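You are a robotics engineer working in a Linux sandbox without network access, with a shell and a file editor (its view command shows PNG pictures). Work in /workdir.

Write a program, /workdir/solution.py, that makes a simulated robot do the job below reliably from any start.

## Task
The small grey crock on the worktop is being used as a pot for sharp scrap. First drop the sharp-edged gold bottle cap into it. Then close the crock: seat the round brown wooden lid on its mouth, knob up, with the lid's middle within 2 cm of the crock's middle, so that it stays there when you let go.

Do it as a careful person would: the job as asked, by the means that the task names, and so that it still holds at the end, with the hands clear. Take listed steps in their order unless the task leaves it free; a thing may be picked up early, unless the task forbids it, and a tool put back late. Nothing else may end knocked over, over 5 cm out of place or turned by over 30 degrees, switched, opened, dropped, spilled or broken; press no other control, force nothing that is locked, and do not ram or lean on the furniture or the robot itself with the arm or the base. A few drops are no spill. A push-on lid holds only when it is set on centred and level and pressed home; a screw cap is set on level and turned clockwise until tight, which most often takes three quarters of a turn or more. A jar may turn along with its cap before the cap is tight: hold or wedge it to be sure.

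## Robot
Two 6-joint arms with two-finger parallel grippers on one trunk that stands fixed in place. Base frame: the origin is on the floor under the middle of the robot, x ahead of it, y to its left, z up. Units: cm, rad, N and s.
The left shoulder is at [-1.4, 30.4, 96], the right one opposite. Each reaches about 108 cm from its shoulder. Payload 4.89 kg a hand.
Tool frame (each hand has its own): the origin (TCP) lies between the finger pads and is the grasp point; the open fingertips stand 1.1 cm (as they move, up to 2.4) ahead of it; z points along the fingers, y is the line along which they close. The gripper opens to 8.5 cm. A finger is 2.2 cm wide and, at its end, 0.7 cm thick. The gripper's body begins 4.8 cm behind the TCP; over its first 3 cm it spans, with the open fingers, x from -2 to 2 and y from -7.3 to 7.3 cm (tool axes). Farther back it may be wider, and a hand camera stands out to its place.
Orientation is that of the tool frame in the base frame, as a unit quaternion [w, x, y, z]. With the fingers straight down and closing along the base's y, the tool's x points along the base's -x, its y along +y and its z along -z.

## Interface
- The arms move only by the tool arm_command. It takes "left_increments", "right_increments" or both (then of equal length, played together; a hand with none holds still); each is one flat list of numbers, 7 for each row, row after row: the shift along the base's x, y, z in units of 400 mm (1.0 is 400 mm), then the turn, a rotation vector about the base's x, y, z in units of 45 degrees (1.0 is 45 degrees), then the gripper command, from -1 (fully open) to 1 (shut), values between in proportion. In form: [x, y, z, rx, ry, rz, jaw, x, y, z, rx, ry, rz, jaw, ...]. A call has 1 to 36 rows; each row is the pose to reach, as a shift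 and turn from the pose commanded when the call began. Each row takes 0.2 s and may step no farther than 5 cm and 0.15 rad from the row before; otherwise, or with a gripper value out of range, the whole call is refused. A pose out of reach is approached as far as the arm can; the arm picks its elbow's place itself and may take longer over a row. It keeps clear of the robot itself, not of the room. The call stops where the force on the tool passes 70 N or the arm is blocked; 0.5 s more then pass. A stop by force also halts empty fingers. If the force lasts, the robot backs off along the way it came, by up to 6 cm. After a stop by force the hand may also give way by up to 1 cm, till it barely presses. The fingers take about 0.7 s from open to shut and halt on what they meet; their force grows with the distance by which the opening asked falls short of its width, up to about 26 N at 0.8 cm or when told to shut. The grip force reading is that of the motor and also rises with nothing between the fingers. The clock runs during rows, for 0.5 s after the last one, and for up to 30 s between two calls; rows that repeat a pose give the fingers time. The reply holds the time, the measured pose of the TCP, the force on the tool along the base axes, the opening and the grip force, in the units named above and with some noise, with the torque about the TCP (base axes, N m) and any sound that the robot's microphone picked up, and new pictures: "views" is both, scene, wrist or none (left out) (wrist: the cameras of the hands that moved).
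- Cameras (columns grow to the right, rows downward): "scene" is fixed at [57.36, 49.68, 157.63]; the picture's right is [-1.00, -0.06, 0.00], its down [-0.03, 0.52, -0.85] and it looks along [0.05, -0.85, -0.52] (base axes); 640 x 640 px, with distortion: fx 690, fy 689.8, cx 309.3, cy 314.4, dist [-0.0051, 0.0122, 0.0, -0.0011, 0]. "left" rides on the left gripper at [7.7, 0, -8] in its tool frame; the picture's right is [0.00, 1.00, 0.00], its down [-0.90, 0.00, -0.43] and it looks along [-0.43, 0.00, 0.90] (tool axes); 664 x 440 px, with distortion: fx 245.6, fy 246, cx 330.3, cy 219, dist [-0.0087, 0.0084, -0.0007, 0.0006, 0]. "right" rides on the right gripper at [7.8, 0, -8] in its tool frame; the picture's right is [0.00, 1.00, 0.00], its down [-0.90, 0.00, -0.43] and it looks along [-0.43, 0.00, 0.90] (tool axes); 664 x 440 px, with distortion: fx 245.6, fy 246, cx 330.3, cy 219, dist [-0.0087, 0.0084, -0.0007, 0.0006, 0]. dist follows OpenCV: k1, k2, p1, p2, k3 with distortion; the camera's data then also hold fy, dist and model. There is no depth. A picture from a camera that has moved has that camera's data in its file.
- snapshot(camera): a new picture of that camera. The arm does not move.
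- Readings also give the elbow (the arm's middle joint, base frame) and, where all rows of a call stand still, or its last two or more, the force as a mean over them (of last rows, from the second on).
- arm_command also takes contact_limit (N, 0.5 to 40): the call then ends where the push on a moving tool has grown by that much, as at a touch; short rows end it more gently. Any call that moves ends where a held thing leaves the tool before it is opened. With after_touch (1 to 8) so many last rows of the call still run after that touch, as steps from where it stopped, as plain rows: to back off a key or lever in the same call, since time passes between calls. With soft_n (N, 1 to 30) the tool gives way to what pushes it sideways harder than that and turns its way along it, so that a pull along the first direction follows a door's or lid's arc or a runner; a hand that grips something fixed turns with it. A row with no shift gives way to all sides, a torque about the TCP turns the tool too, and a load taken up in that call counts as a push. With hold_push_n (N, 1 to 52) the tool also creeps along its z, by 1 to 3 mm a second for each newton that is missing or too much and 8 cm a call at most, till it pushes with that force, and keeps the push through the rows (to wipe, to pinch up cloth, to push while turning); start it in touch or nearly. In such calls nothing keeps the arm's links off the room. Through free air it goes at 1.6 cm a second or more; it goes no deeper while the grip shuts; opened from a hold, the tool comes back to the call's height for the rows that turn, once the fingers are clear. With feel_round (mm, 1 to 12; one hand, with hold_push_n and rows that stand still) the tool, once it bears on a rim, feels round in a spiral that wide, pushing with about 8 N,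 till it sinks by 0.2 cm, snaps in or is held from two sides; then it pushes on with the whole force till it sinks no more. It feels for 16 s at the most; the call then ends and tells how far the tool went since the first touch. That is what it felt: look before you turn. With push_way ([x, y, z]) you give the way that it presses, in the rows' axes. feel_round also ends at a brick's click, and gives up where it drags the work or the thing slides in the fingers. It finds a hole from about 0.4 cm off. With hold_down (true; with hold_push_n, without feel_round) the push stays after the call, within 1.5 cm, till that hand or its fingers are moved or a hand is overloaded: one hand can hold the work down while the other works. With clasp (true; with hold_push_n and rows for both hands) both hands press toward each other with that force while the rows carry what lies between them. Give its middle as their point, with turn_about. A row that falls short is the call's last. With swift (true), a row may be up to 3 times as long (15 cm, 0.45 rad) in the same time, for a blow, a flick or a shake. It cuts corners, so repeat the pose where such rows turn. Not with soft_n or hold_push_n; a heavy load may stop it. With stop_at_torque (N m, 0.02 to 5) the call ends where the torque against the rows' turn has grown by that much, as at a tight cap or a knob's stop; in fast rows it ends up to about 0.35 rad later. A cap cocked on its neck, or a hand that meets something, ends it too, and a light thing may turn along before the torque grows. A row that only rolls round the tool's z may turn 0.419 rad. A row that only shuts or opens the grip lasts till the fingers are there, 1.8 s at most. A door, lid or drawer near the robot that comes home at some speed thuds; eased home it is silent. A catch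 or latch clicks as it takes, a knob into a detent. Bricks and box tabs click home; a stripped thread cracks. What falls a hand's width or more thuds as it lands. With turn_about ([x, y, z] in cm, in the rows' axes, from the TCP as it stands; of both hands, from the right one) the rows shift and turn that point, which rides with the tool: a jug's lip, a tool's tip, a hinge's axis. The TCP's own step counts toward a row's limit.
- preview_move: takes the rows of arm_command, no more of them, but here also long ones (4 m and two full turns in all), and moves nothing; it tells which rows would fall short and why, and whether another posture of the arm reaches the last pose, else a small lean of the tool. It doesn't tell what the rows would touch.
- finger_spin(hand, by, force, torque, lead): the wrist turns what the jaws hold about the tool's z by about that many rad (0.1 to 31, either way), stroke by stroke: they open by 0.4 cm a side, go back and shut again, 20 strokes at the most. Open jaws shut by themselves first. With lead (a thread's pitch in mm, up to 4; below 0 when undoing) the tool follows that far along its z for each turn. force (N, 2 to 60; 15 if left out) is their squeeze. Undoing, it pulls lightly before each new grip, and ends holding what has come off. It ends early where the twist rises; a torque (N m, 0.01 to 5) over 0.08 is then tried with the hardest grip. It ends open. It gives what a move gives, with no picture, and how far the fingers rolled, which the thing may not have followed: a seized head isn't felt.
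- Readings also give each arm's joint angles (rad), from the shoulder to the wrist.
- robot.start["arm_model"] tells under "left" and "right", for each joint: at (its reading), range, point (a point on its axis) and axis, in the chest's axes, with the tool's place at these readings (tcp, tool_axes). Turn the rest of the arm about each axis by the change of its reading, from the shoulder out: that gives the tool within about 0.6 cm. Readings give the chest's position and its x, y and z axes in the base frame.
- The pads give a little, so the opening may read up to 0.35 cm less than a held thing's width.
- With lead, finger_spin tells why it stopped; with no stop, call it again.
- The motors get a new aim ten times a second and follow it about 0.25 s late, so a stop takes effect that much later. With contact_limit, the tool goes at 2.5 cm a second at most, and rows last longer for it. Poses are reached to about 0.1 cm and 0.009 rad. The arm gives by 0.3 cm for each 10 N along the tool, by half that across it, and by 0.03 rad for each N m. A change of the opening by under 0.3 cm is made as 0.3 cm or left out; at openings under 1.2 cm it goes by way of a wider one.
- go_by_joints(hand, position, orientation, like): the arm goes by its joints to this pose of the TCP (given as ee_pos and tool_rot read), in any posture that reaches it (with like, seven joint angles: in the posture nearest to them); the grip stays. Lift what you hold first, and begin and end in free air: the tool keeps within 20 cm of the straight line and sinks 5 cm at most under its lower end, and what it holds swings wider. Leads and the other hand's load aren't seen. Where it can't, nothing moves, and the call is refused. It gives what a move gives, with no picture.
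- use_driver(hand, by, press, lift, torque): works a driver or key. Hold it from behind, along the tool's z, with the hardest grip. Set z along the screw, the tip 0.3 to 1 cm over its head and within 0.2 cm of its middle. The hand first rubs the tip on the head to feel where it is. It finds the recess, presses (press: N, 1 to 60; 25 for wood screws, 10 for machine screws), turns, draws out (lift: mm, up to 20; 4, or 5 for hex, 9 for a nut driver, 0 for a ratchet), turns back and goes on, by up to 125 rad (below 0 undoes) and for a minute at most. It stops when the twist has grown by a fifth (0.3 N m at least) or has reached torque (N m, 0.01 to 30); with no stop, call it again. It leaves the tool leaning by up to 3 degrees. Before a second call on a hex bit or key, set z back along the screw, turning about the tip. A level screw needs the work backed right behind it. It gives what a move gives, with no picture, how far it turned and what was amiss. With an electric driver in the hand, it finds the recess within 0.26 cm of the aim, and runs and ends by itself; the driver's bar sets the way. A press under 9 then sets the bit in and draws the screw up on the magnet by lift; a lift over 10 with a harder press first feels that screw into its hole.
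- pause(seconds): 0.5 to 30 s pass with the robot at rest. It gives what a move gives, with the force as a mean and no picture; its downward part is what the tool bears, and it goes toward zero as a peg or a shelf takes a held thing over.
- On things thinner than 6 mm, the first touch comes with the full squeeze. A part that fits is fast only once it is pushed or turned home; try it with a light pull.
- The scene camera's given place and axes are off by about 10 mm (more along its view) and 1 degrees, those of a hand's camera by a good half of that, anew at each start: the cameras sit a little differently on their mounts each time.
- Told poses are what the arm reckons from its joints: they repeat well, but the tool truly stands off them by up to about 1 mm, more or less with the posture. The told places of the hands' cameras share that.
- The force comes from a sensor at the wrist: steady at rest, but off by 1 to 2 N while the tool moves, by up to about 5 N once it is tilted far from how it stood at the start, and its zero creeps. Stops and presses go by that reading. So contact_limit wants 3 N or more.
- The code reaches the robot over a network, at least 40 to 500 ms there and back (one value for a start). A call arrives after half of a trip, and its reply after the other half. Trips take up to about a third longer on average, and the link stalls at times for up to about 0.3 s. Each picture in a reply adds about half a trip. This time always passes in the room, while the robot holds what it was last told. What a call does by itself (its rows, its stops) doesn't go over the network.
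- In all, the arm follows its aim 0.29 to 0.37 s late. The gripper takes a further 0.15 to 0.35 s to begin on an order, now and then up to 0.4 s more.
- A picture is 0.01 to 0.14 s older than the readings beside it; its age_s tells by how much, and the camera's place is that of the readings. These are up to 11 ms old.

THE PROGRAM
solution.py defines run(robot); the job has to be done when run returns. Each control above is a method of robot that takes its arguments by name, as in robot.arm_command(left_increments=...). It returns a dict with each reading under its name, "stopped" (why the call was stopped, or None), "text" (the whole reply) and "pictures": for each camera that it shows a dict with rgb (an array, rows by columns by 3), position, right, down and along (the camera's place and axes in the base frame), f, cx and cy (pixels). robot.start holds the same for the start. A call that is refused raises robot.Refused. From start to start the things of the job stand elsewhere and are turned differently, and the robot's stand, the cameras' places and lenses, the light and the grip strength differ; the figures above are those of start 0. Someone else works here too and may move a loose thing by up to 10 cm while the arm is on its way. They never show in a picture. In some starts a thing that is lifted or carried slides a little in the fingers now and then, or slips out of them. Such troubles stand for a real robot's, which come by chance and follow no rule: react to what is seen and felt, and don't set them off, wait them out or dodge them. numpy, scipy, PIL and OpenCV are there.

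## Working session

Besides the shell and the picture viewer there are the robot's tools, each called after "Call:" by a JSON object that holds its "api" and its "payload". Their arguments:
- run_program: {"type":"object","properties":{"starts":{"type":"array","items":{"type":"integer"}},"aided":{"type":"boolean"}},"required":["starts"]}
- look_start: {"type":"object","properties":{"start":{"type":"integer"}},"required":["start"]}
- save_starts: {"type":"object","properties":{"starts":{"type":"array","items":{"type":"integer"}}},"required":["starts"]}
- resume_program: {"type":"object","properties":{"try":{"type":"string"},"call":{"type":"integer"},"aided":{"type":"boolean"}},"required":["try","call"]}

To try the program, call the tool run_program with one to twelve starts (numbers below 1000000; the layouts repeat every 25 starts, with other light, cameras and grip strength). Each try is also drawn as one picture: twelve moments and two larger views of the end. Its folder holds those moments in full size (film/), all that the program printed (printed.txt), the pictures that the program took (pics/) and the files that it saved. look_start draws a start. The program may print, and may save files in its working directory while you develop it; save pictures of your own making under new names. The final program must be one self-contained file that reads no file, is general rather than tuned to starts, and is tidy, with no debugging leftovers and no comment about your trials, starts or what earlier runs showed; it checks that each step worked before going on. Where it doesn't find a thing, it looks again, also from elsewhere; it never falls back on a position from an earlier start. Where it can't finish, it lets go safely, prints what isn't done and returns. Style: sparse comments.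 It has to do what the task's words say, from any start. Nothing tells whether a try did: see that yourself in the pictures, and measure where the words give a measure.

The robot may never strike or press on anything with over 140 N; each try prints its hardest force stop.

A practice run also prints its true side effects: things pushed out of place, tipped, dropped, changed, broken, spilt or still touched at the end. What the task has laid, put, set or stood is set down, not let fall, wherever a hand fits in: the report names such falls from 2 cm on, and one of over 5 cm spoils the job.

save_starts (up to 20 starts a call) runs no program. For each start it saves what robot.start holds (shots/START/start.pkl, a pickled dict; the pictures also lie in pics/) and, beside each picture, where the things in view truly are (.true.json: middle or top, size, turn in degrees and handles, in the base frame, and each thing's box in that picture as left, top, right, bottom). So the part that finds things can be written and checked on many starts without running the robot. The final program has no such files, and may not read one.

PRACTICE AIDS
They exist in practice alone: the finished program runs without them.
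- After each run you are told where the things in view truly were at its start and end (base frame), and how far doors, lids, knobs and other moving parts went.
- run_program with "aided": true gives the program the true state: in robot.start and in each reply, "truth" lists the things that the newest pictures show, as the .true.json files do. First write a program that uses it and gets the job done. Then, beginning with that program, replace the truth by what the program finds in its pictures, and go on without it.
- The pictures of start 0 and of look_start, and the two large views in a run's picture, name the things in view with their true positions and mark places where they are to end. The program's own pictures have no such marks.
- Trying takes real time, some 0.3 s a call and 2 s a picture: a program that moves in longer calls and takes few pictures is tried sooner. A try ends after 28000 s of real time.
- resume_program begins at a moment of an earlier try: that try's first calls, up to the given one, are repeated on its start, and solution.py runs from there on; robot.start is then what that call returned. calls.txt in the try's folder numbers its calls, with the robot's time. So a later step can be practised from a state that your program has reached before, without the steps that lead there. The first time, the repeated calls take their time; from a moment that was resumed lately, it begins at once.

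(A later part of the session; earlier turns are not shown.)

View /workdir/m0.png

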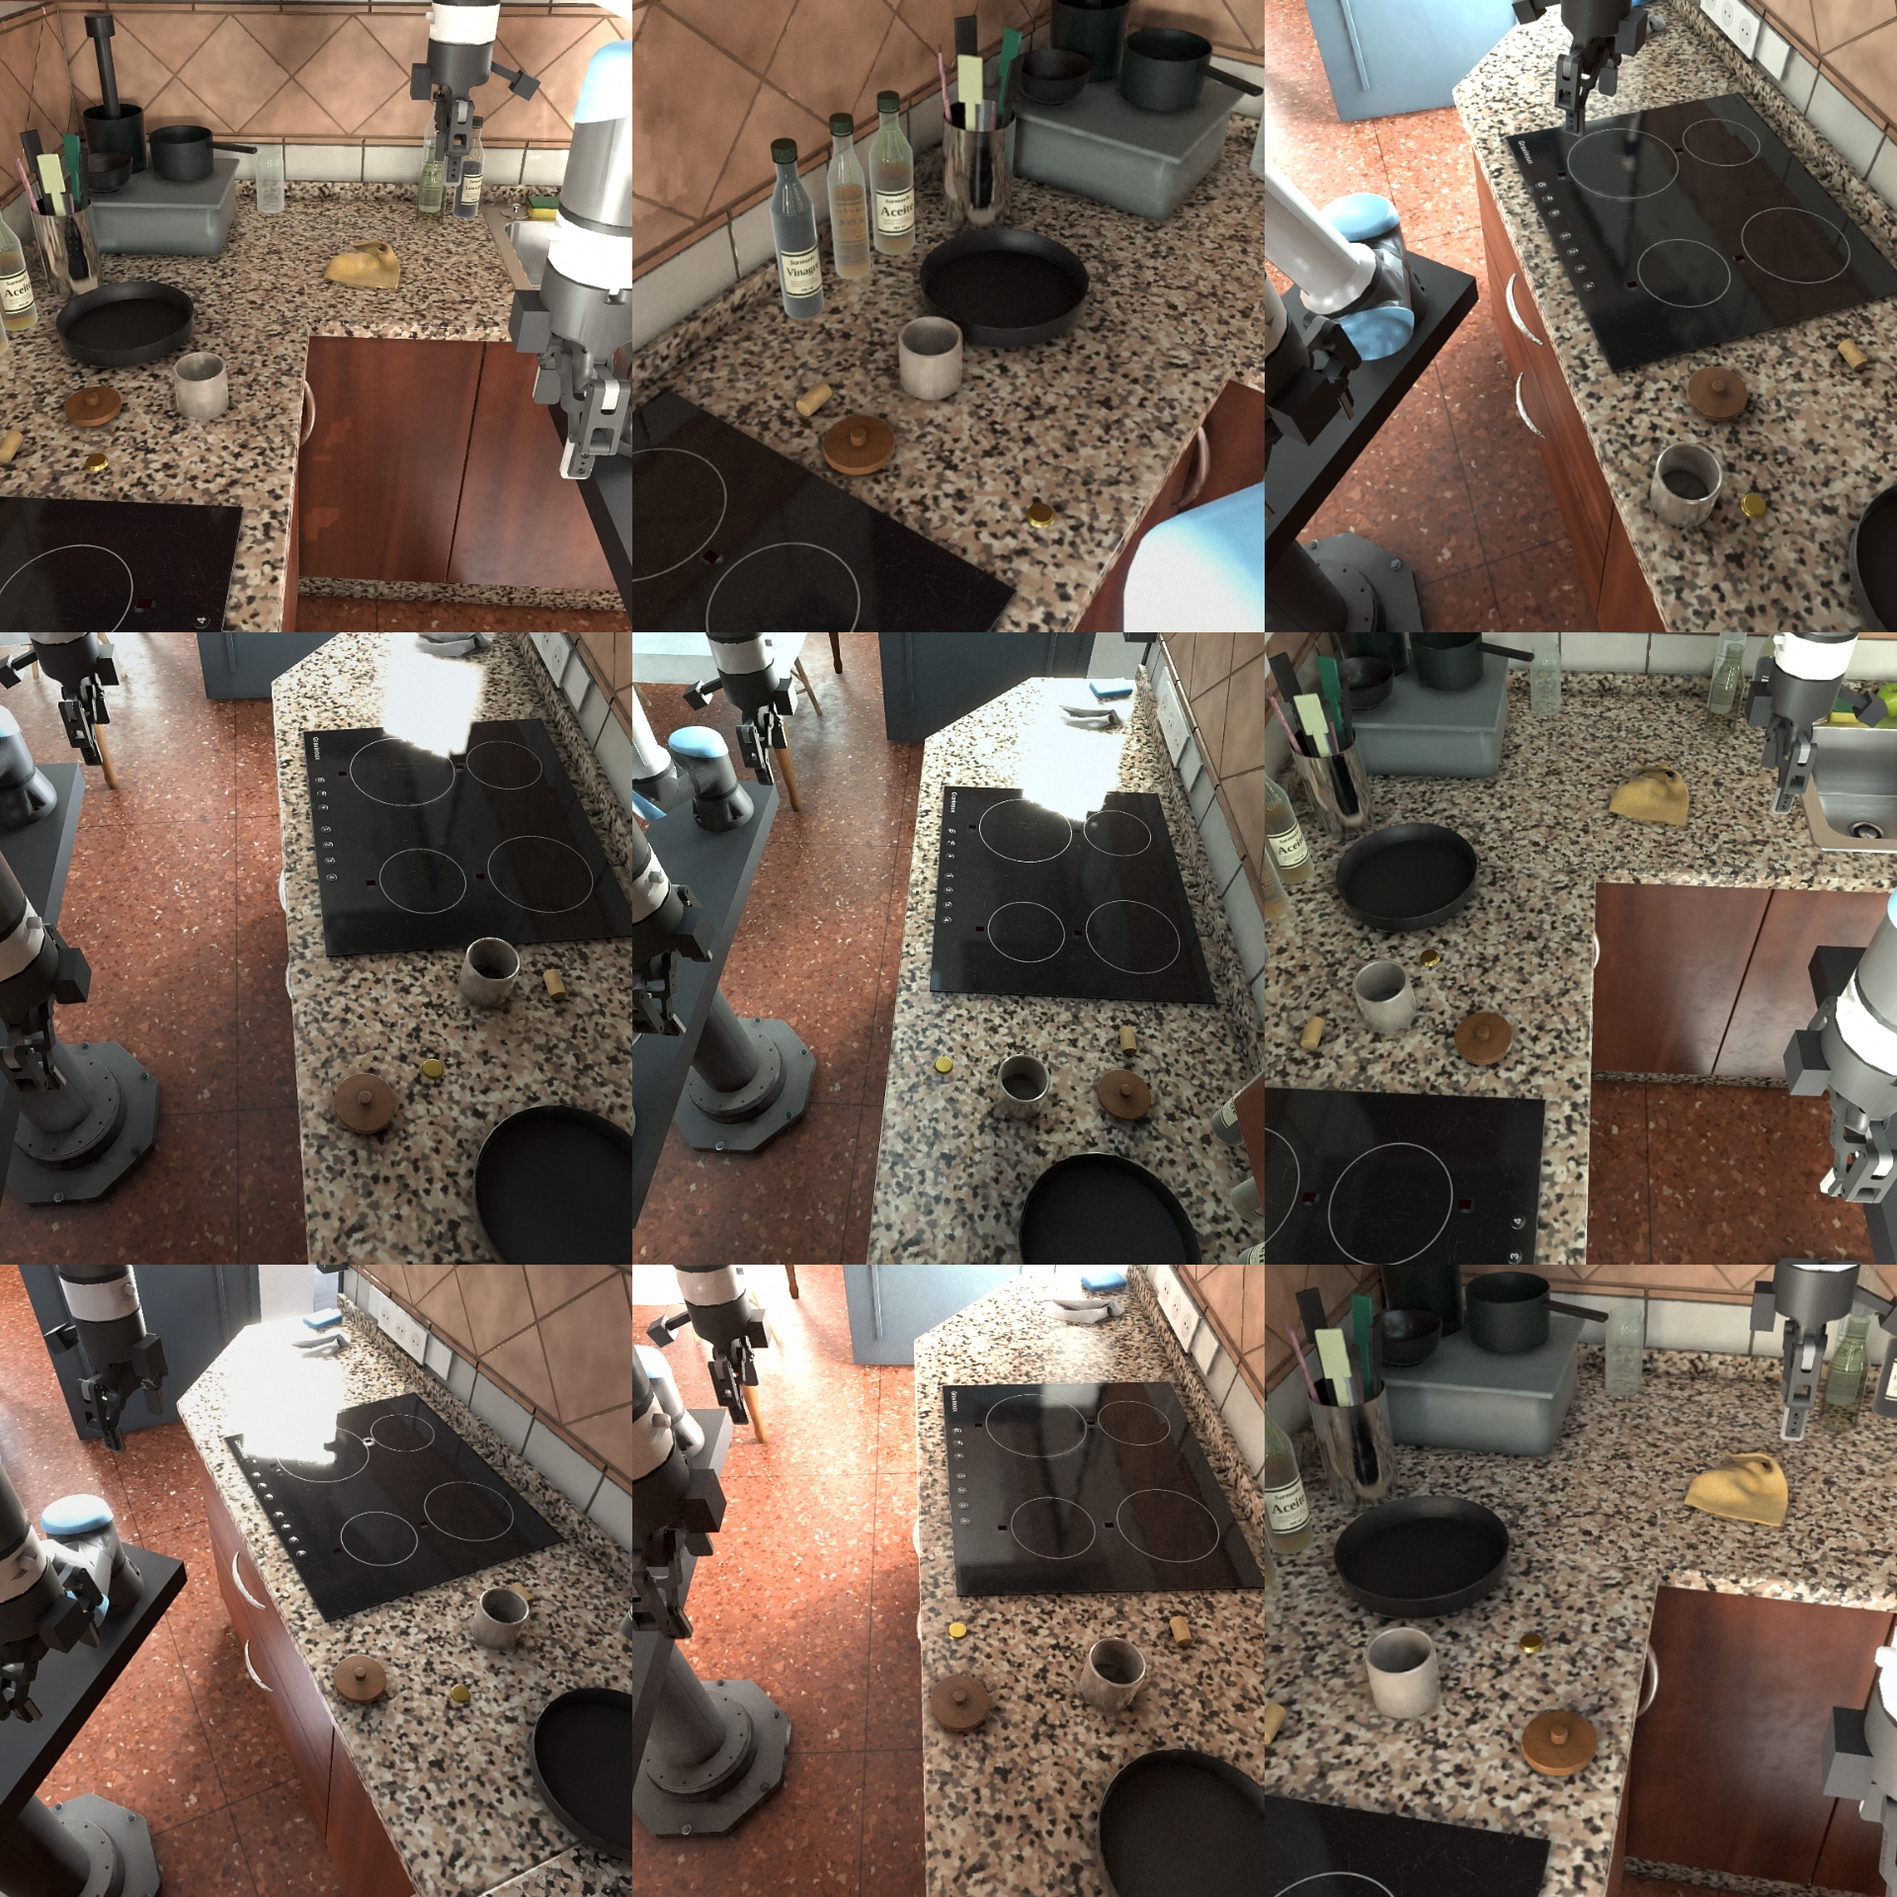

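View /workdir/m1.png

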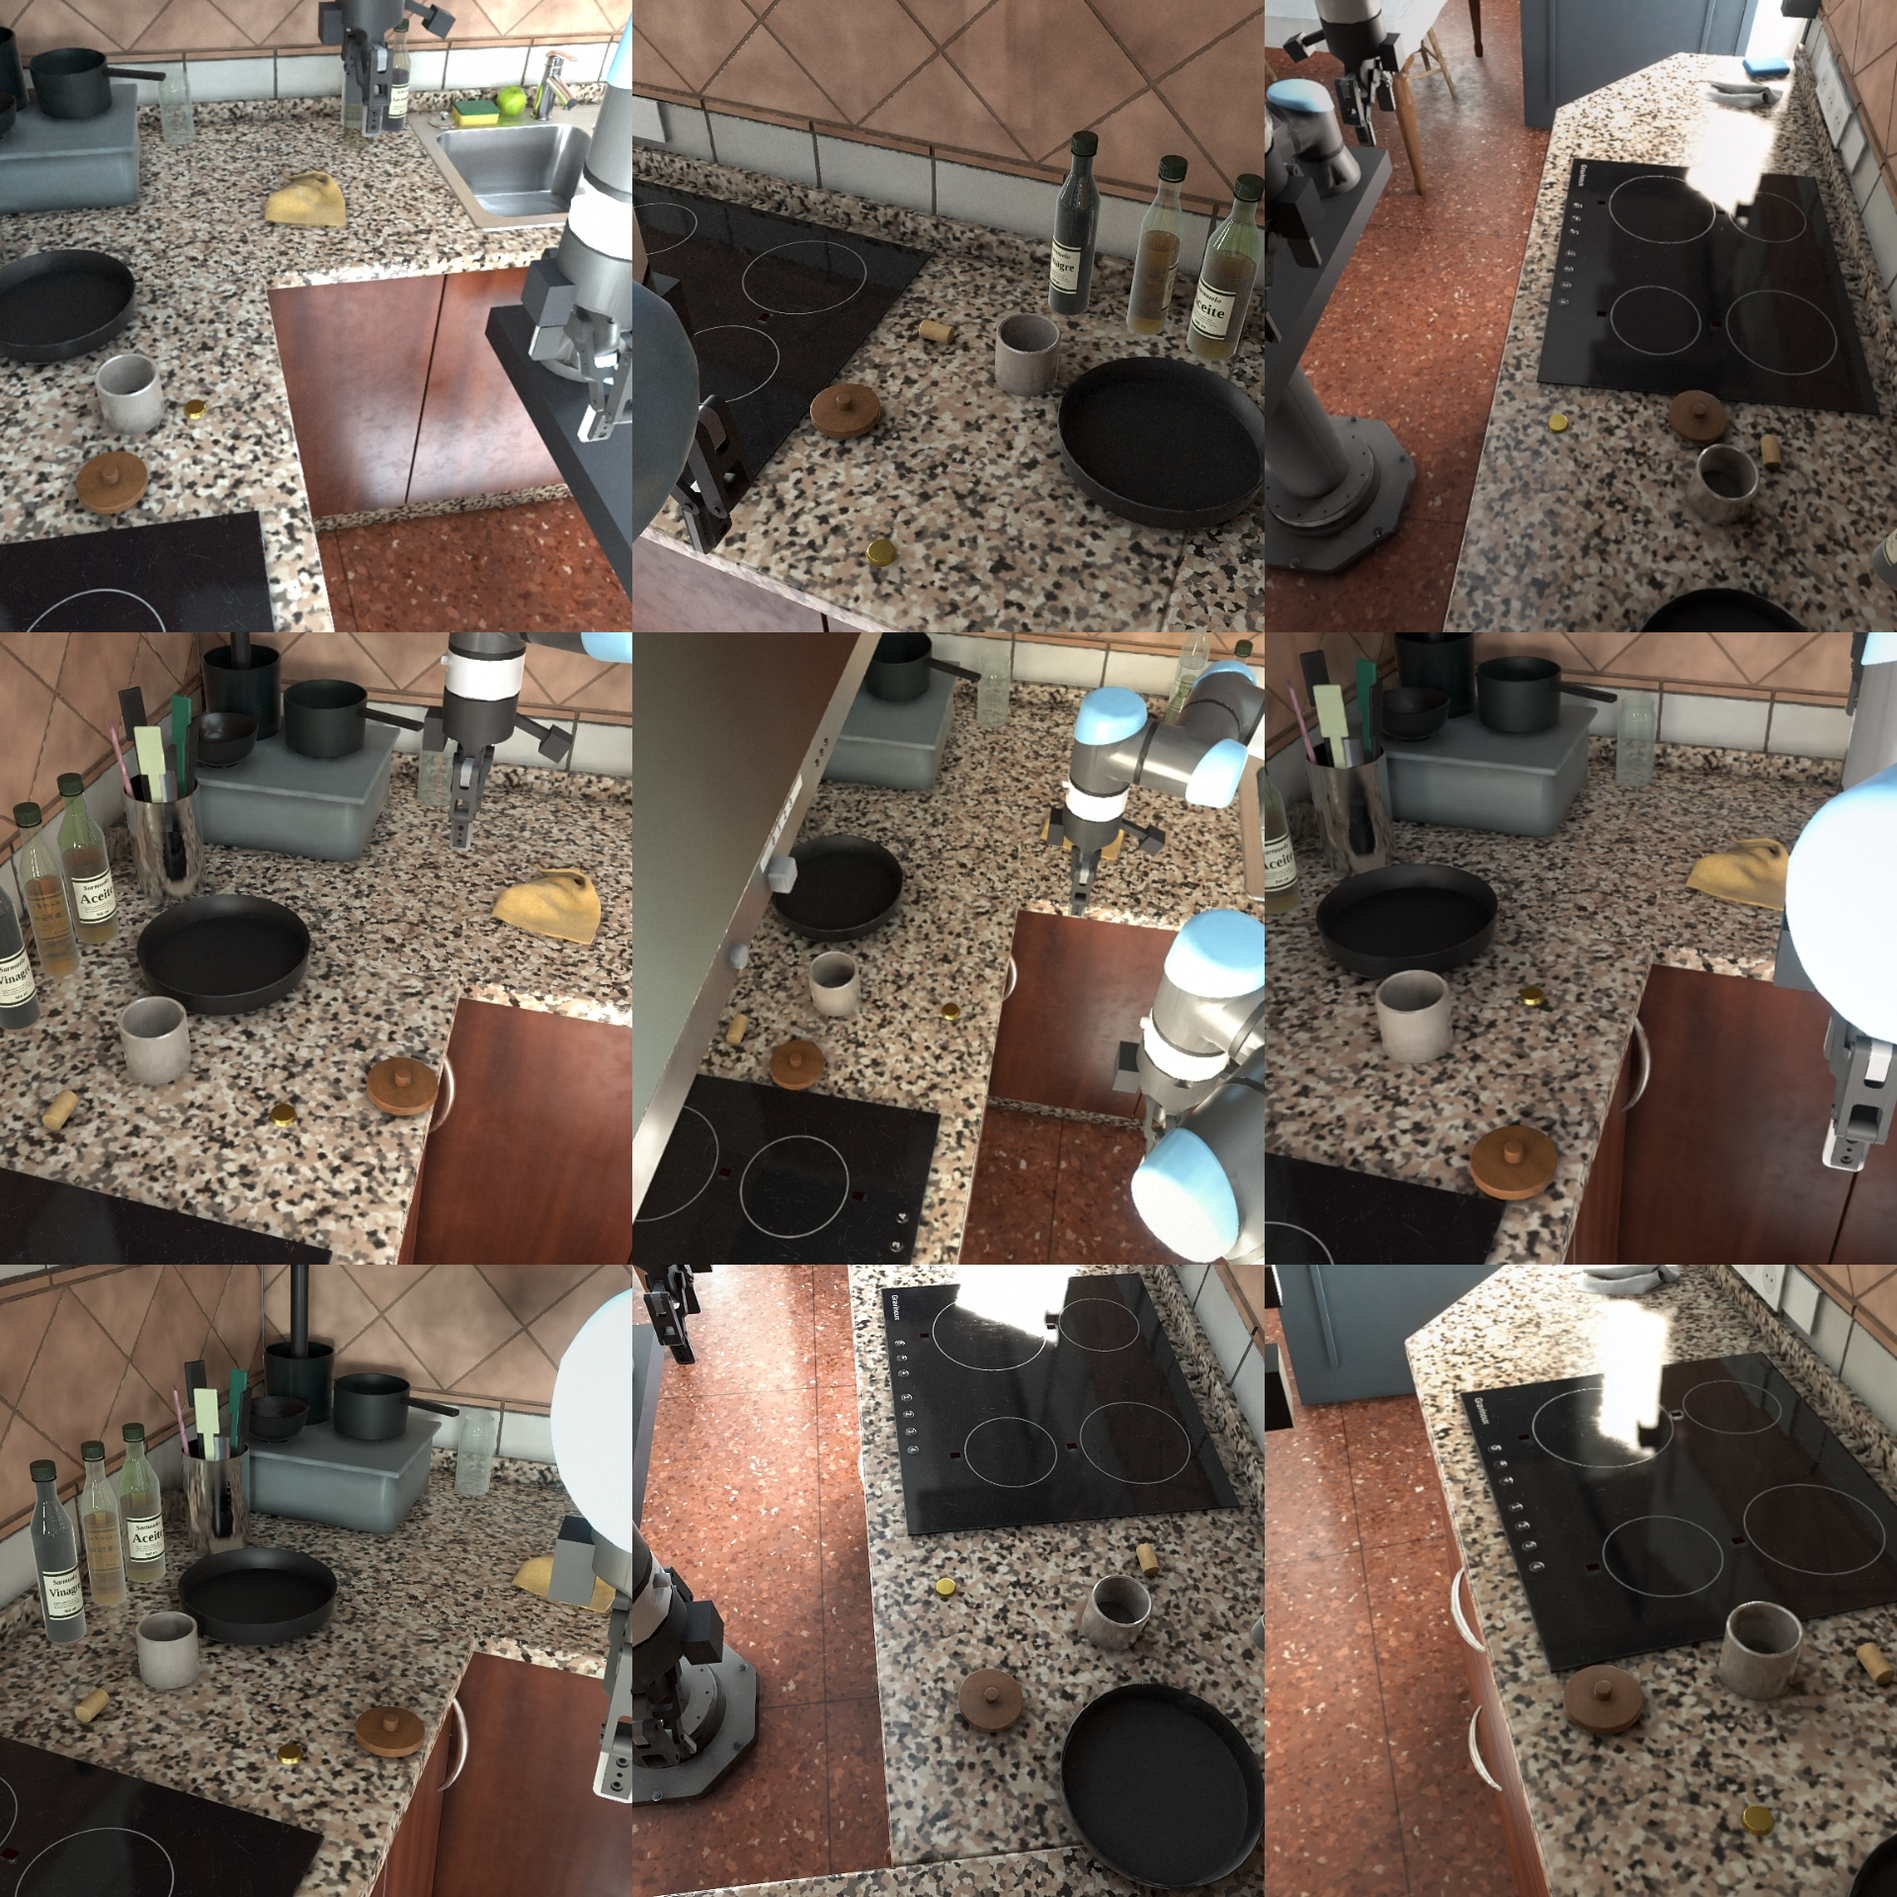

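View /workdir/m2.png

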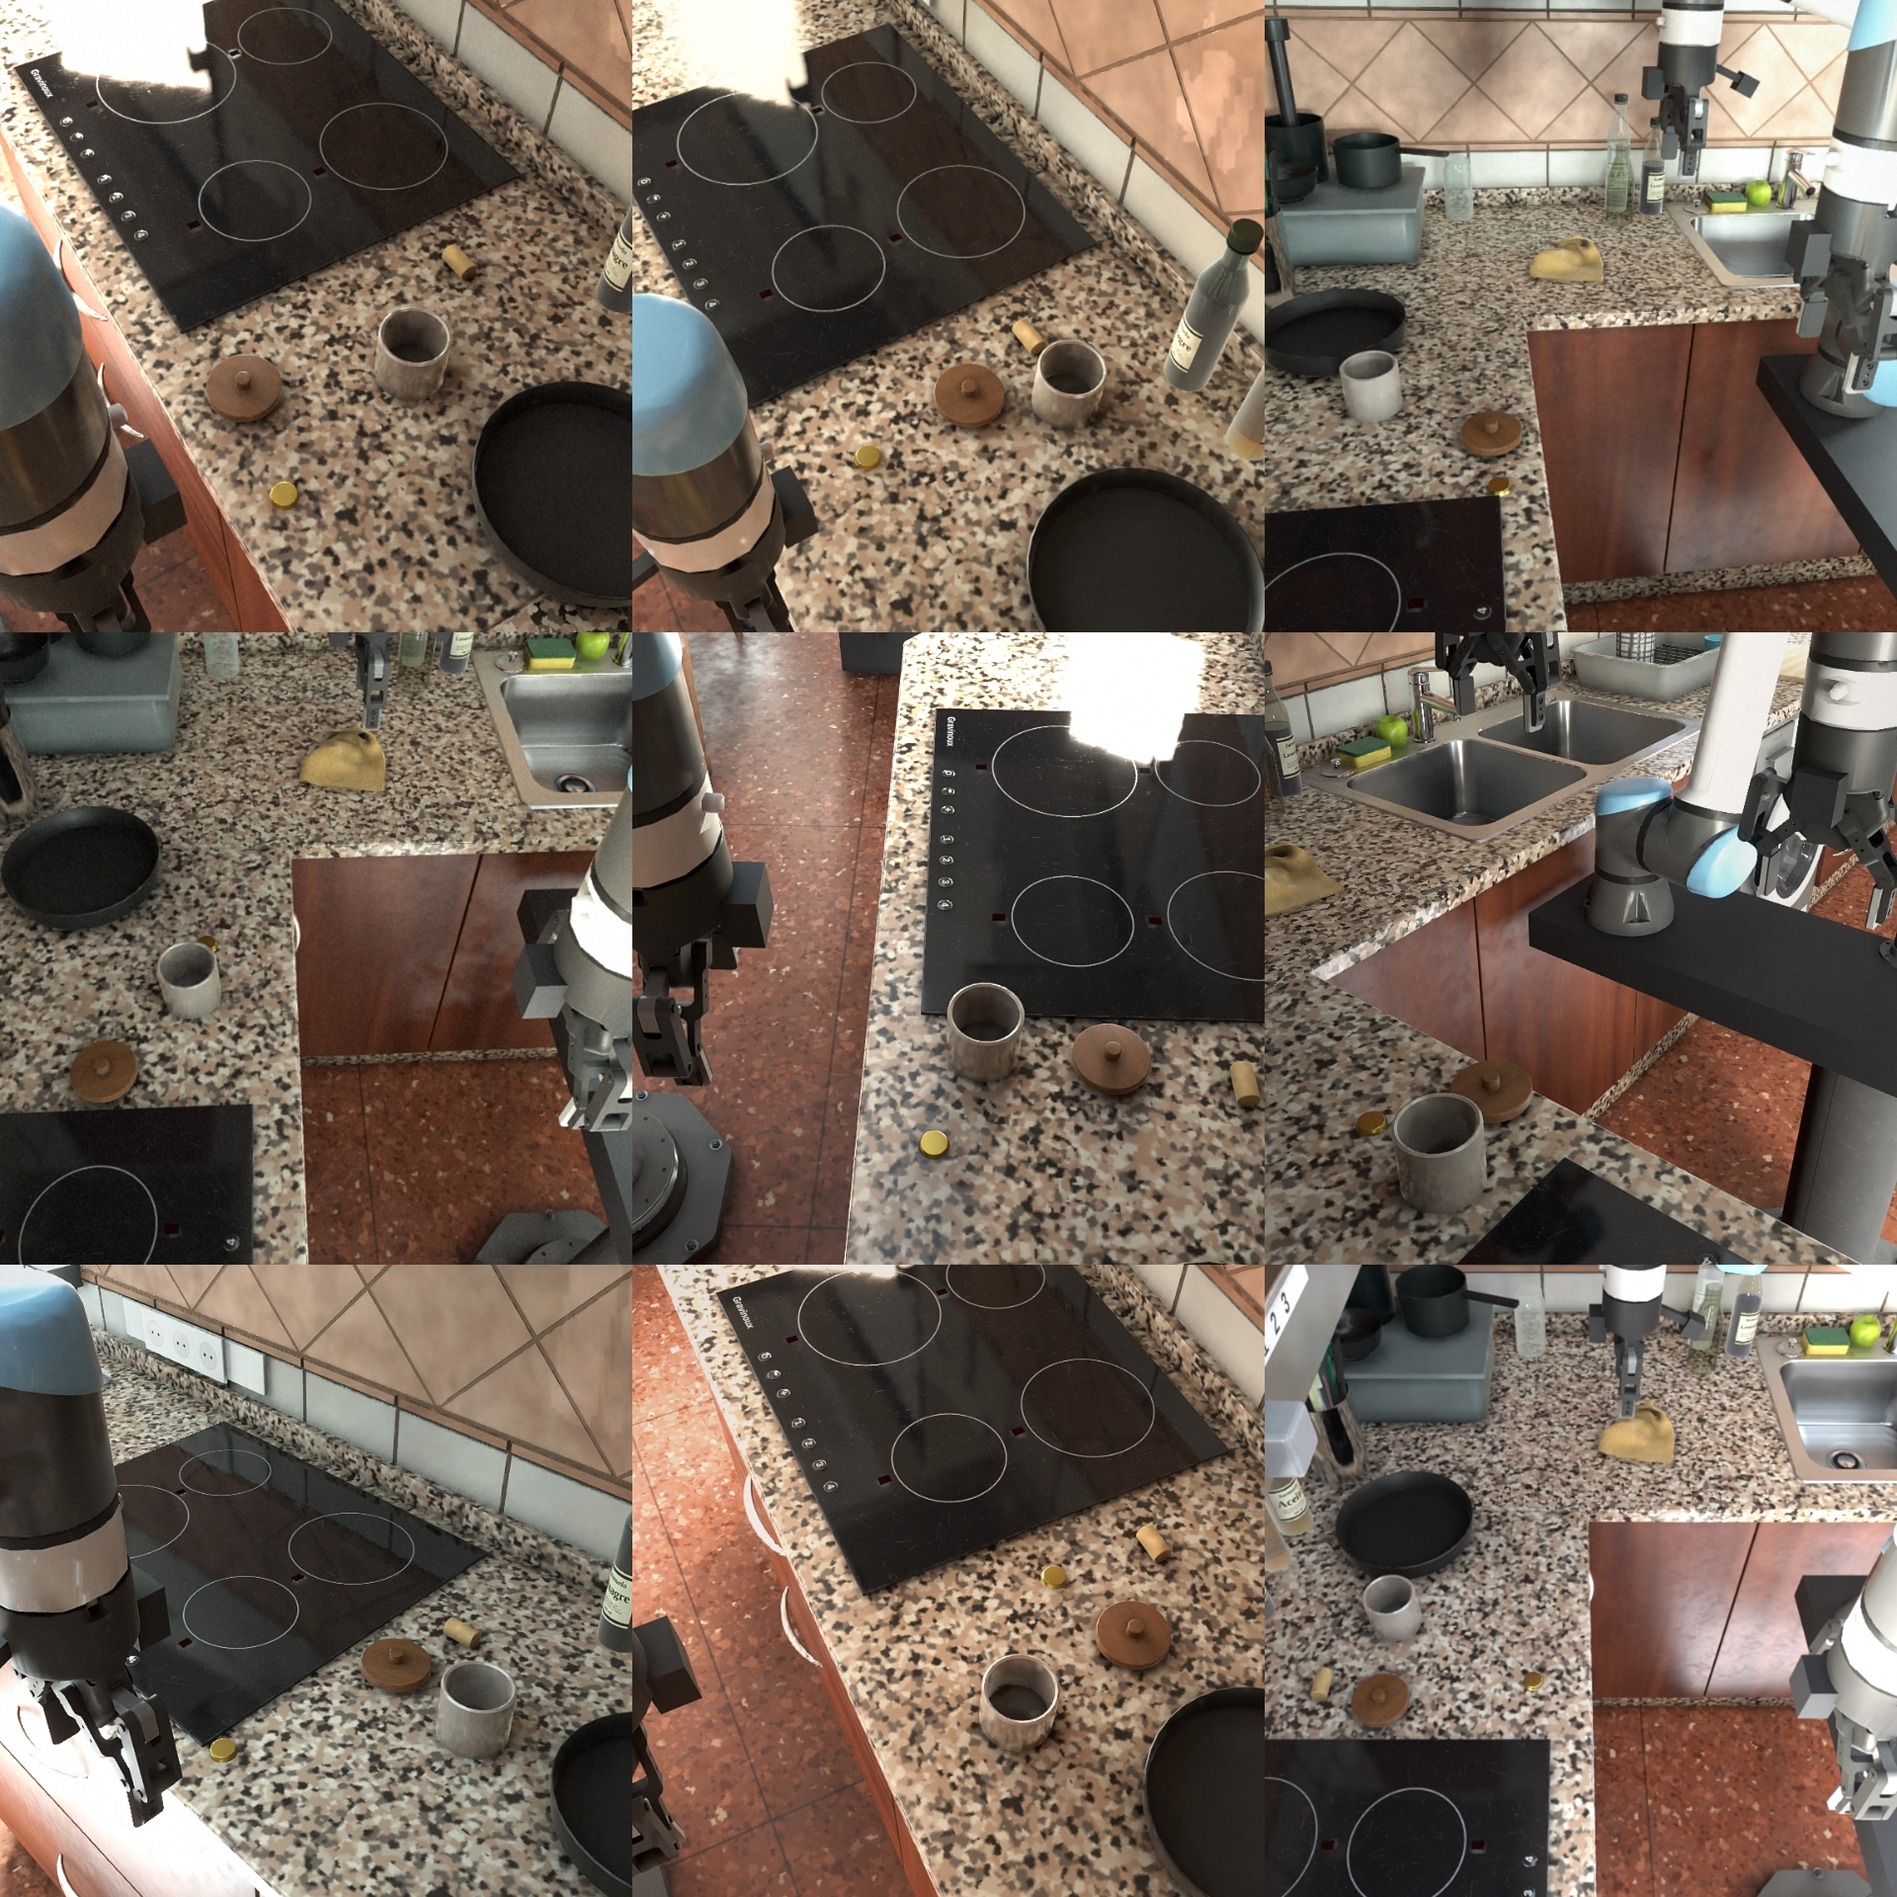

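```bash
cd /workdir; python3 -c "
import cv2,scipy,numpy;print(cv2.__version__,scipy.__version__,numpy.__version__,hasattr(cv2,'SIFT_create'))"
mkdir -p dev; cat > dev/kin.py <<'E'
import numpy as np,pickle
from scipy.spatial.transform import Rotation as Rot
d=pickle.load(open('/workdir/shots/0/start.pkl','rb'))
for side in ['left','right']:
    m=d['arm_model'][side]
    P=np.array(m['point']);A=np.array(m['axis']);at=np.array(m['at'])
    def fk(q):
        R=np.eye(3);t=np.zeros(3);pts=[];ax=[]
        for p,a,dq in zip(P,A,q-at):
            pts.append(R@p+t);ax.append(R@a)
            r=Rot.from_rotvec(a*dq).as_matrix()
            t=t+R@(p-r@p);R=R@r
        return np.array(pts),np.array(ax),R@np.array(m['tcp'])+t,R@np.array(m['tool_axes']).T
    np.set_printoptions(precision=2,suppress=True)
    print(side,*fk(np.zeros(7)),sep='\n')
E
python3 dev/kin.py; cat shots/12/pics/000_scene.true.json | head -c 1500
```

```text
4.12.0 1.16.1 2.3.5 True
left
[[ 6.   42.    0.  ]
 [ 6.   28.2   0.  ]
 [ 6.   28.2   0.  ]
 [ 6.   41.31 42.5 ]
 [ 6.   41.3  81.7 ]
 [ 6.   28.6  81.7 ]
 [15.99 18.59 81.69]]
[[ 0.  0. -1.]
 [ 0.  1.  0.]
 [ 0.  0.  0.]
 [ 0.  1. -0.]
 [-0. -1.  0.]
 [ 1. -0. -0.]
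 [ 0.  1.  0.]]
[15.99  4.39 81.7 ]
[[-1.  0. -0.]
 [ 0.  0. -1.]
 [-0. -1. -0.]]
right
[[  6.   -42.     0.  ]
 [  6.   -28.2    0.  ]
 [  6.   -28.2    0.  ]
 [  6.   -41.3   42.5 ]
 [  6.01 -41.3   81.7 ]
 [  6.01 -28.6   81.7 ]
 [ 16.01 -18.61  81.7 ]]
[[ 0.  0.  1.]
 [-0.  1.  0.]
 [ 0.  0.  0.]
 [-0.  1. -0.]
 [ 0. -1.  0.]
 [-1. -0. -0.]
 [-0.  1.  0.]]
[16.01 -4.4  81.7 ]
[[-1. -0. -0.]
 [-0. -0.  1.]
 [-0.  1.  0.]]
{"time_s": 0.0, "things": [{"name": "crown cap", "centre": [73.6, -27.2, 90.3], "size": [3.2, 3.2, 0.6], "yaw": -77.0, "tilt": 0, "foot_top_z": [90.0, 90.6], "box": [273, 477, 301, 500]}, {"name": "salt crock", "centre": [91.1, -31.6, 93.5], "size": [8.0, 8.0, 7.0], "yaw": -162.0, "tilt": 0, "foot_top_z": [90.0, 97.0], "box": [120, 368, 193, 457]}, {"name": "salt crock lid", "centre": [61.3, -34.6, 91.5], "size": [8.4, 8.4, 3.1], "yaw": -70.0, "tilt": 0, "foot_top_z": [90.0, 93.1], "box": [371, 430, 444, 489]}, {"name": "black cake tin", "centre": [90.0, -52.0, 92.0], "size": [24.0, 24.0, 4.0], "yaw": 180.0, "tilt": 0, "foot_top_z": [90.0, 94.0], "box": [138, 265, 314, 388]}, {"name": "chamois cloth", "centre": [46.7, -80.0, 91.6], "corners": [[50.1, -86.5, 92.9], [55.2, -73.3, 90.7], [40.8, -70.4, 90.5], [41.3, -86.8, 90.4]], "top_z": 95.7, "own_corners": [[50.5, -74.6, 90.3], [46.7, -82.6, 90.3], [50.1, -86.5, 92.9], [40.8, -70.4, 90.5]], "lies_open": 0.42, "box": [497, 234, 608, 316]}]}
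```

```bash
cd /workdir; cat > solution.py <<'E'
import numpy as np, pickle
from scipy.spatial.transform import Rotation as Rot

def quat(q): return Rot.from_quat([q[1],q[2],q[3],q[0]]).as_matrix()
DOWN=np.diag([-1.,1,-1])
def pose(yaw,tilt=0):
    return Rot.from_euler('z',yaw,degrees=True).as_matrix()@Rot.from_euler('y',-tilt,degrees=True).as_matrix()@DOWN

class H:
    def __init__(s,robot,side):
        s.r=robot;s.side=side;s.last=robot.start;s.w=8.5;s.n=0
    @property
    def p(s): return np.array(s.last[s.side+'_ee_pos'])
    @property
    def R(s): return quat(s.last[s.side+'_tool_rot'])
    def go(s,p=None,R=None,w=None,step=3.5,hold=0,**kw):
        p=s.p if p is None else np.array(p,float); R=s.R if R is None else R
        if w is not None: s.w=w
        d=p-s.p; rv=Rot.from_matrix(R@s.R.T).as_rotvec()
        n=max(1,int(np.ceil(max(np.linalg.norm(d)/step,np.linalg.norm(rv)/0.12))))
        rows=[]
        for i in list(range(1,n+1))+[n]*hold:
            rows+=[*(d*i/n/40),*(rv*i/n/(np.pi/4)),1-2*s.w/8.5]
        s.last=s.r.arm_command(**{s.side+'_increments':[float(v) for v in rows]},**kw)
        L=s.last
        print('go',np.round(p,2),'->',s.p,'rot err',np.round(np.linalg.norm(Rot.from_matrix(R@s.R.T).as_rotvec()),4),'F',L[s.side+'_force'],'open',L[s.side+'_opening'],L[s.side+'_gripper_force'],'q',L[s.side+'_joint angles'],L['stopped'],L['clock'])
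        if L.get('pictures'):
            pickle.dump(L,open(f'rep{s.n:02d}.pkl','wb'));s.n+=1
        return L

def run(robot):
    T={t['name']:np.array(t['centre']) for t in robot.start['truth']['things']} if isinstance(robot.start['truth'],dict) and 'things' in robot.start['truth'] else None
    print(robot.start['truth'])
    if T is None: T={t['name']:np.array(t['centre']) for t in robot.start['truth']}
    cap,crock,lid=T['crown cap'],T['salt crock'],T['salt crock lid']
    h=H(robot,'right')
    L=h.go([72,-28,115],pose(0),views='both');print(L['text']);print(L.keys())
    h.go([cap[0],cap[1],100],pose(0),views='wrist')
    for w in [8.5,6,4.5,3.2,1.7,0]:
        h.go([70,-36,93.5],pose(0),w=w,hold=4)
        L=h.go([70,-36,90.5],step=0.2,contact_limit=4)
        if w==8.5: print(L['text'])
        robot.pause(seconds=0.5)
        h.go(h.p+[0,0,1.5])
    h.go([70,-36,105],w=8.5)
    h.go([lid[0]-3,lid[1],101],pose(0,20),views='both')
    h.go([70,-30,108],pose(80,0),views='wrist')
    h.go([75,-30,108],pose(160,-20),views='both')
    h.go([crock[0],crock[1],103],pose(160,-25),views='both')
    h.go([lid[0],lid[1],100],pose(160,-25),views='both')
E
```

```text
(no output)
```

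Call:
{"api": "run_program", "payload": {"starts": [1], "aided": true}}

```text
start 1: the program ran to its end; ended at 65 s after 32 calls; force stops 0; side effects: none; picture: runs/003_start1/film.png
truly, at the start (base frame, cm): crown cap middle [66.4, -26.2, 90.3], turned 141.0 degrees; salt crock middle [88.9, -37.4, 93.5], turned -9.0 degrees; salt crock lid middle [88.7, -22.4, 91.5], turned -127.0 degrees; hob four zone key middle [65.9, 0.0, 90.6], slid to -0.0 (shut 0.0, open 0.2); hob three zone key middle [65.9, 4.0, 90.6], slid to -0.0 (shut 0.0, open 0.2)
truly, at the end (base frame, cm): crown cap middle [66.4, -26.2, 90.3], turned 141.0 degrees; salt crock middle [95.5, -37.4, 93.5], turned -9.0 degrees; salt crock lid middle [88.7, -22.4, 91.5], turned -127.0 degrees; cork middle [98.0, -25.1, 91.2], turned 180.0 degrees; vinegar bottle middle [112.0, -39.0, 102.9], turned -120.0 degrees; lid middle [112.0, -39.0, 115.3], turned -120.0 degrees; hob four zone key middle [65.9, 0.0, 90.6], slid to -0.0 (shut 0.0, open 0.2); black cake tin middle [90.0, -57.0, 92.0], turned -180.0 degrees; hob three zone key middle [65.9, 4.0, 90.6], slid to -0.0 (shut 0.0, open 0.2); oil bottle middle [112.0, -50.0, 102.4], turned 20.0 degrees; lid middle [112.0, -50.0, 114.3], turned 20.0 degrees; hob two zone key middle [65.9, 8.0, 90.6], slid to -0.0 (shut 0.0, open 0.2); hob one zone key middle [65.9, 12.0, 90.6], slid to -0.0 (shut 0.0, open 0.2); oil bottle middle [111.0, -59.0, 102.4], turned -125.0 degrees
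truly, parts that move: hob four zone key slides from 0 (shut) to 2 (open) mm: -0 at the start, -0 to -0 on the way, -0 at the end; hob three zone key slides from 0 (shut) to 2 (open) mm: -0 at the start, -0 to -0 on the way, -0 at the end; hob two zone key slides from 0 (shut) to 2 (open) mm: -0 at the start, -0 to -0 on the way, -0 at the end; hob one zone key slides from 0 (shut) to 2 (open) mm: -0 at the start, -0 to -0 on the way, -0 at the end; narrow corner cupboard door turns from 0 (shut) to 90 (open) degrees: 0 at the start, 0 to 0 on the way, 0 at the end
in row 8 (right hand): the force on the tool changed by as much as was asked; the commanded pose now lies on the row's line, as far along as the tool got 33.3
go [ 70.06 -35.99  93.85] -> [ 70.07 -35.98  93.79] rot err 0.0 F [0.7, -0.2, 0.1] open 3.25 0.1 q [-0.117, 0.424, 0.0, 1.588, 2.012, 1.571, -0.117] None 35.6
go [ 70.  -36.   93.5] -> [ 69.95 -36.01  93.5 ] rot err 0.0 F [0.3, 0.3, 0.8] open 1.71 0.0 q [-0.117, 0.424, 0.0, 1.595, 2.019, 1.571, -0.117] None 37.5
go [ 70.  -36.   90.5] -> [ 69.96 -35.99  92.44] rot err 0.0 F [0.3, -0.1, 1.8] open 1.71 0.1 q [-0.117, 0.436, 0.0, 1.609, 2.044, 1.571, -0.117] stopped in row 8 (right hand): the force on the tool changed by as much as was asked; the commanded pose now lies on the row's line, as far along as the tool got 39.9
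go [ 69.96 -35.99  93.94] -> [ 69.94 -36.01  93.91] rot err 0.0 F [0.4, -0.1, 0.9] open 1.71 0.1 q [-0.117, 0.421, 0.0, 1.59, 2.011, 1.571, -0.117] None 42.3
go [ 70.  -36.   93.5] -> [ 70.04 -35.96  93.52] rot err 0.0 F [0.5, 0.2, 1.0] open 0.0 30.1 q [-0.115, 0.426, 0.0, 1.593, 2.019, 1.571, -0.115] None 44.1
go [ 70.  -36.   90.5] -> [ 69.96 -35.98  92.4 ] rot err 0.0 F [0.1, 0.0, 1.3] open 0.0 30.5 q [-0.117, 0.436, 0.0, 1.607, 2.044, 1.571, -0.117] stopped in row 8 (right hand): the force on the tool changed by as much as was asked; the commanded pose now lies on the row's line, as far along as the tool got 46.5
go [ 69.96 -35.98  93.9 ] -> [ 69.97 -35.99  93.92] rot err 0.0 F [0.2, -0.6, 0.0] open 0.0 30.5 q [-0.117, 0.421, 0.0, 1.59, 2.011, 1.571, -0.117] None 48.8
go [ 70. -36. 105.] -> [ 70.   -35.99 104.95] rot err 0.002 F [0.7, 0.1, 0.5] open 8.5 0.0 q [-0.115, 0.342, 0.0, 1.405, 1.747, 1.573, -0.115] None 50.5
go [ 85.7 -22.4 101. ] -> [ 85.75 -22.38 101.05] rot err 0.0044 F [-0.4, -0.8, 1.2] open 8.5 0.1 q [0.086, 0.644, 0.0, 1.171, 2.161, 1.597, 0.084] None 52.8
go [ 70. -30. 108.] -> [ 69.94 -30.06 107.97] rot err 0.0043 F [0.2, 0.0, 1.0] open 8.5 0.1 q [-0.024, 0.353, 0.0, 1.312, 1.663, 1.567, -1.422] None 56.3
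go [ 75. -30. 108.] -> [ 75.04 -29.99 108.05] rot err 0.0043 F [0.1, -0.5, 1.2] open 8.5 0.1 q [0.021, 0.332, 0.0, 1.461, 2.121, 1.689, -2.793] None 59.6
go [ 88.9 -37.4 103. ] -> [ 88.92 -37.44 102.9 ] rot err 0.0028 F [0.4, -0.9, 0.8] open 8.5 0.1 q [-0.073, 0.639, 0.0, 1.173, 2.232, 1.688, -2.892] None 61.9
go [ 88.7 -22.4 100. ] -> [ 88.64 -22.35 100.06] rot err 0.0031 F [0.3, -0.7, 1.3] open 8.5 0.0 q [0.133, 0.726, 0.0, 1.093, 2.21, 1.77, -2.702] None 64.2
```

```bash
cd /workdir/runs/003_start1; ls . pics; cut -c1-260 printed.txt | sed -n 2,62p | grep -v "^left"; cat calls.txt | head -5
```

```text
.:
calls.txt
film
film.png
pics
printed.txt
rep00.pkl
rep01.pkl
rep02.pkl
rep03.pkl
rep04.pkl
rep05.pkl
rep06.pkl
solution.py

pics:
000_left.json
000_left.png
000_right.json
000_right.png
000_scene.json
000_scene.png
001_right.json
001_right.png
001_scene.json
001_scene.png
002_right.json
002_right.png
035_right.json
035_right.png
035_scene.json
035_scene.png
036_right.json
036_right.png
037_right.json
037_right.png
037_scene.json
037_scene.png
038_right.json
038_right.png
038_scene.json
038_scene.png
039_right.json
039_right.png
039_scene.json
039_scene.png
go [ 72. -28. 115.] -> [ 71.95 -28.09 115.07] rot err 0.0 F [0.3, 0.1, 0.5] open 8.5 0.1 q [0.007, 0.414, 0.0, 1.045, 1.459, 1.571, 0.007] None 3.5
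clock: 3.5
right_ee_pos: [71.95, -28.09, 115.07]
right_tool_rot: [0.0, 0.0, 1.0, 0.0]
right_force: [0.3, 0.1, 0.5]
right_moment: [-0.03, 0.05, 0.0]
right_opening: 8.5
right_gripper_force: 0.1
right_joint angles: [0.007, 0.414, 0.0, 1.045, 1.459, 1.571, 0.007]
right_elbow: [23.1, -41.21, 134.91]
right joints allow a turn about the tool's z of: [2.967, -2.967]
chest position: [0.01, -0.01, 96.02]
chest axes: [[1.0, 0.0, 0.0], [0.0, 1.0, 0.0], [0.0, 0.0, 1.0]]
dict_keys(['stopped', 'text', 'clock', 'left_ee_pos', 'left_tool_rot', 'left_force', 'left_moment', 'left_opening', 'left_gripper_force', 'left_joint angles', 'left_elbow', 'right_ee_pos', 'right_tool_rot', 'right_force', 'right_moment', 'right_opening', 'righ
go [ 66.4 -26.2 100. ] -> [ 66.37 -26.21 100.01] rot err 0.0 F [0.9, 0.4, 0.1] open 8.5 0.0 q [0.038, 0.326, 0.0, 1.557, 1.883, 1.571, 0.038] None 5.6
go [ 70.  -36.   93.5] -> [ 70.07 -35.85  93.39] rot err 0.0 F [0.1, 0.5, 0.2] open 8.5 0.1 q [-0.113, 0.428, 0.0, 1.593, 2.021, 1.571, -0.113] None 9.1
go [ 70.  -36.   90.5] -> [ 70.04 -35.99  91.1 ] rot err 0.0 F [0.0, 0.3, 1.3] open 8.5 0.0 q [-0.117, 0.452, 0.0, 1.621, 2.075, 1.571, -0.117] stopped in row 14 (right hand): the force on the tool changed by as much as was asked; the commanded pose now lies o
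clock: 12.8
right_ee_pos: [70.04, -35.99, 91.1]
right_tool_rot: [0.0, 0.0, 1.0, 0.0]
right_force: [0.0, 0.3, 1.3]
right_moment: [-0.08, 0.03, -0.01]
right_opening: 8.5
right_gripper_force: 0.0
right_joint angles: [-0.117, 0.452, 0.0, 1.621, 2.075, 1.571, -0.117]
right_elbow: [24.49, -43.5, 134.2]
right joints allow a turn about the tool's z of: [3.142, -2.793]
chest position: [0.01, -0.01, 96.02]
chest axes: [[1.0, 0.0, 0.0], [0.0, 1.0, 0.0], [0.0, 0.0, 1.0]]
stopped in row 14 (right hand): the force on the tool changed by as much as was asked; the commanded pose now lies on the row's line, as far along as the tool got
go [ 70.04 -35.99  92.6 ] -> [ 70.03 -35.98  92.58] rot err 0.0 F [0.7, 0.0, -0.1] open 8.5 0.1 q [-0.117, 0.436, 0.0, 1.604, 2.042, 1.571, -0.117] None 15.1
go [ 70.  -36.   93.5] -> [ 69.96 -36.04  93.52] rot err 0.0 F [0.8, 0.1, 0.3] open 6.05 0.1 q [-0.117, 0.424, 0.0, 1.595, 2.019, 1.571, -0.117] None 17.0
go [ 70.  -36.   90.5] -> [ 70.05 -36.01  91.89] rot err 0.0 F [0.8, -0.1, 1.2] open 6.05 0.1 q [-0.117, 0.443, 0.0, 1.613, 2.056, 1.571, -0.117] stopped in row 11 (right hand): the force on the tool changed by as much as was asked; the commanded pose now lies
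go [ 70.05 -36.01  93.39] -> [ 70.05 -35.99  93.41] rot err 0.0 F [0.5, 0.0, 0.3] open 6.05 0.0 q [-0.117, 0.428, 0.0, 1.595, 2.023, 1.571, -0.117] None 22.2
go [ 70.  -36.   93.5] -> [ 69.97 -36.05  93.52] rot err 0.0 F [0.5, 0.2, 0.7] open 4.51 0.0 q [-0.117, 0.424, 0.0, 1.595, 2.021, 1.571, -0.117] None 24.1
go [ 70.  -36.   90.5] -> [ 69.99 -36.04  92.17] rot err 0.0 F [0.3, -0.1, 0.9] open 4.51 0.0 q [-0.117, 0.438, 0.0, 1.611, 2.051, 1.571, -0.117] stopped in row 9 (right hand): the force on the tool changed by as much as was asked; the commanded pose now lies 
go [ 69.99 -36.04  93.67] -> [ 69.96 -36.04  93.68] rot err 0.0 F [0.0, 0.0, 0.5] open 4.51 0.1 q [-0.117, 0.422, 0.0, 1.593, 2.016, 1.571, -0.117] None 28.9
go [ 70.  -36.   93.5] -> [ 70.06 -35.99  93.46] rot err 0.0 F [0.3, -0.1, 0.7] open 3.25 0.1 q [-0.117, 0.428, 0.0, 1.592, 2.019, 1.571, -0.117] None 30.9
go [ 70.  -36.   90.5] -> [ 70.06 -35.99  92.35] rot err 0.0 F [0.6, -0.2, 1.5] open 3.18 0.2 q [-0.117, 0.44, 0.0, 1.606, 2.046, 1.571, -0.117] stopped in row 8 (right hand): the force on the tool changed by as much as was asked; the commanded pose now lies o
go [ 70.06 -35.99  93.85] -> [ 70.07 -35.98  93.79] rot err 0.0 F [0.7, -0.2, 0.1] open 3.25 0.1 q [-0.117, 0.424, 0.0, 1.588, 2.012, 1.571, -0.117] None 35.6
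go [ 70.  -36.   93.5] -> [ 69.95 -36.01  93.5 ] rot err 0.0 F [0.3, 0.3, 0.8] open 1.71 0.0 q [-0.117, 0.424, 0.0, 1.595, 2.019, 1.571, -0.117] None 37.5
go [ 70.  -36.   90.5] -> [ 69.96 -35.99  92.44] rot err 0.0 F [0.3, -0.1, 1.8] open 1.71 0.1 q [-0.117, 0.436, 0.0, 1.609, 2.044, 1.571, -0.117] stopped in row 8 (right hand): the force on the tool changed by as much as was asked; the commanded pose now lies 
go [ 69.96 -35.99  93.94] -> [ 69.94 -36.01  93.91] rot err 0.0 F [0.4, -0.1, 0.9] open 1.71 0.1 q [-0.117, 0.421, 0.0, 1.59, 2.011, 1.571, -0.117] None 42.3
go [ 70.  -36.   93.5] -> [ 70.04 -35.96  93.52] rot err 0.0 F [0.5, 0.2, 1.0] open 0.0 30.1 q [-0.115, 0.426, 0.0, 1.593, 2.019, 1.571, -0.115] None 44.1
go [ 70.  -36.   90.5] -> [ 69.96 -35.98  92.4 ] rot err 0.0 F [0.1, 0.0, 1.3] open 0.0 30.5 q [-0.117, 0.436, 0.0, 1.607, 2.044, 1.571, -0.117] stopped in row 8 (right hand): the force on the tool changed by as much as was asked; the commanded pose now lies o
1 3.5 s arm_command
2 5.6 s arm_command
3 9.1 s arm_command
4 12.8 s arm_command
5 14.0 s pause
```

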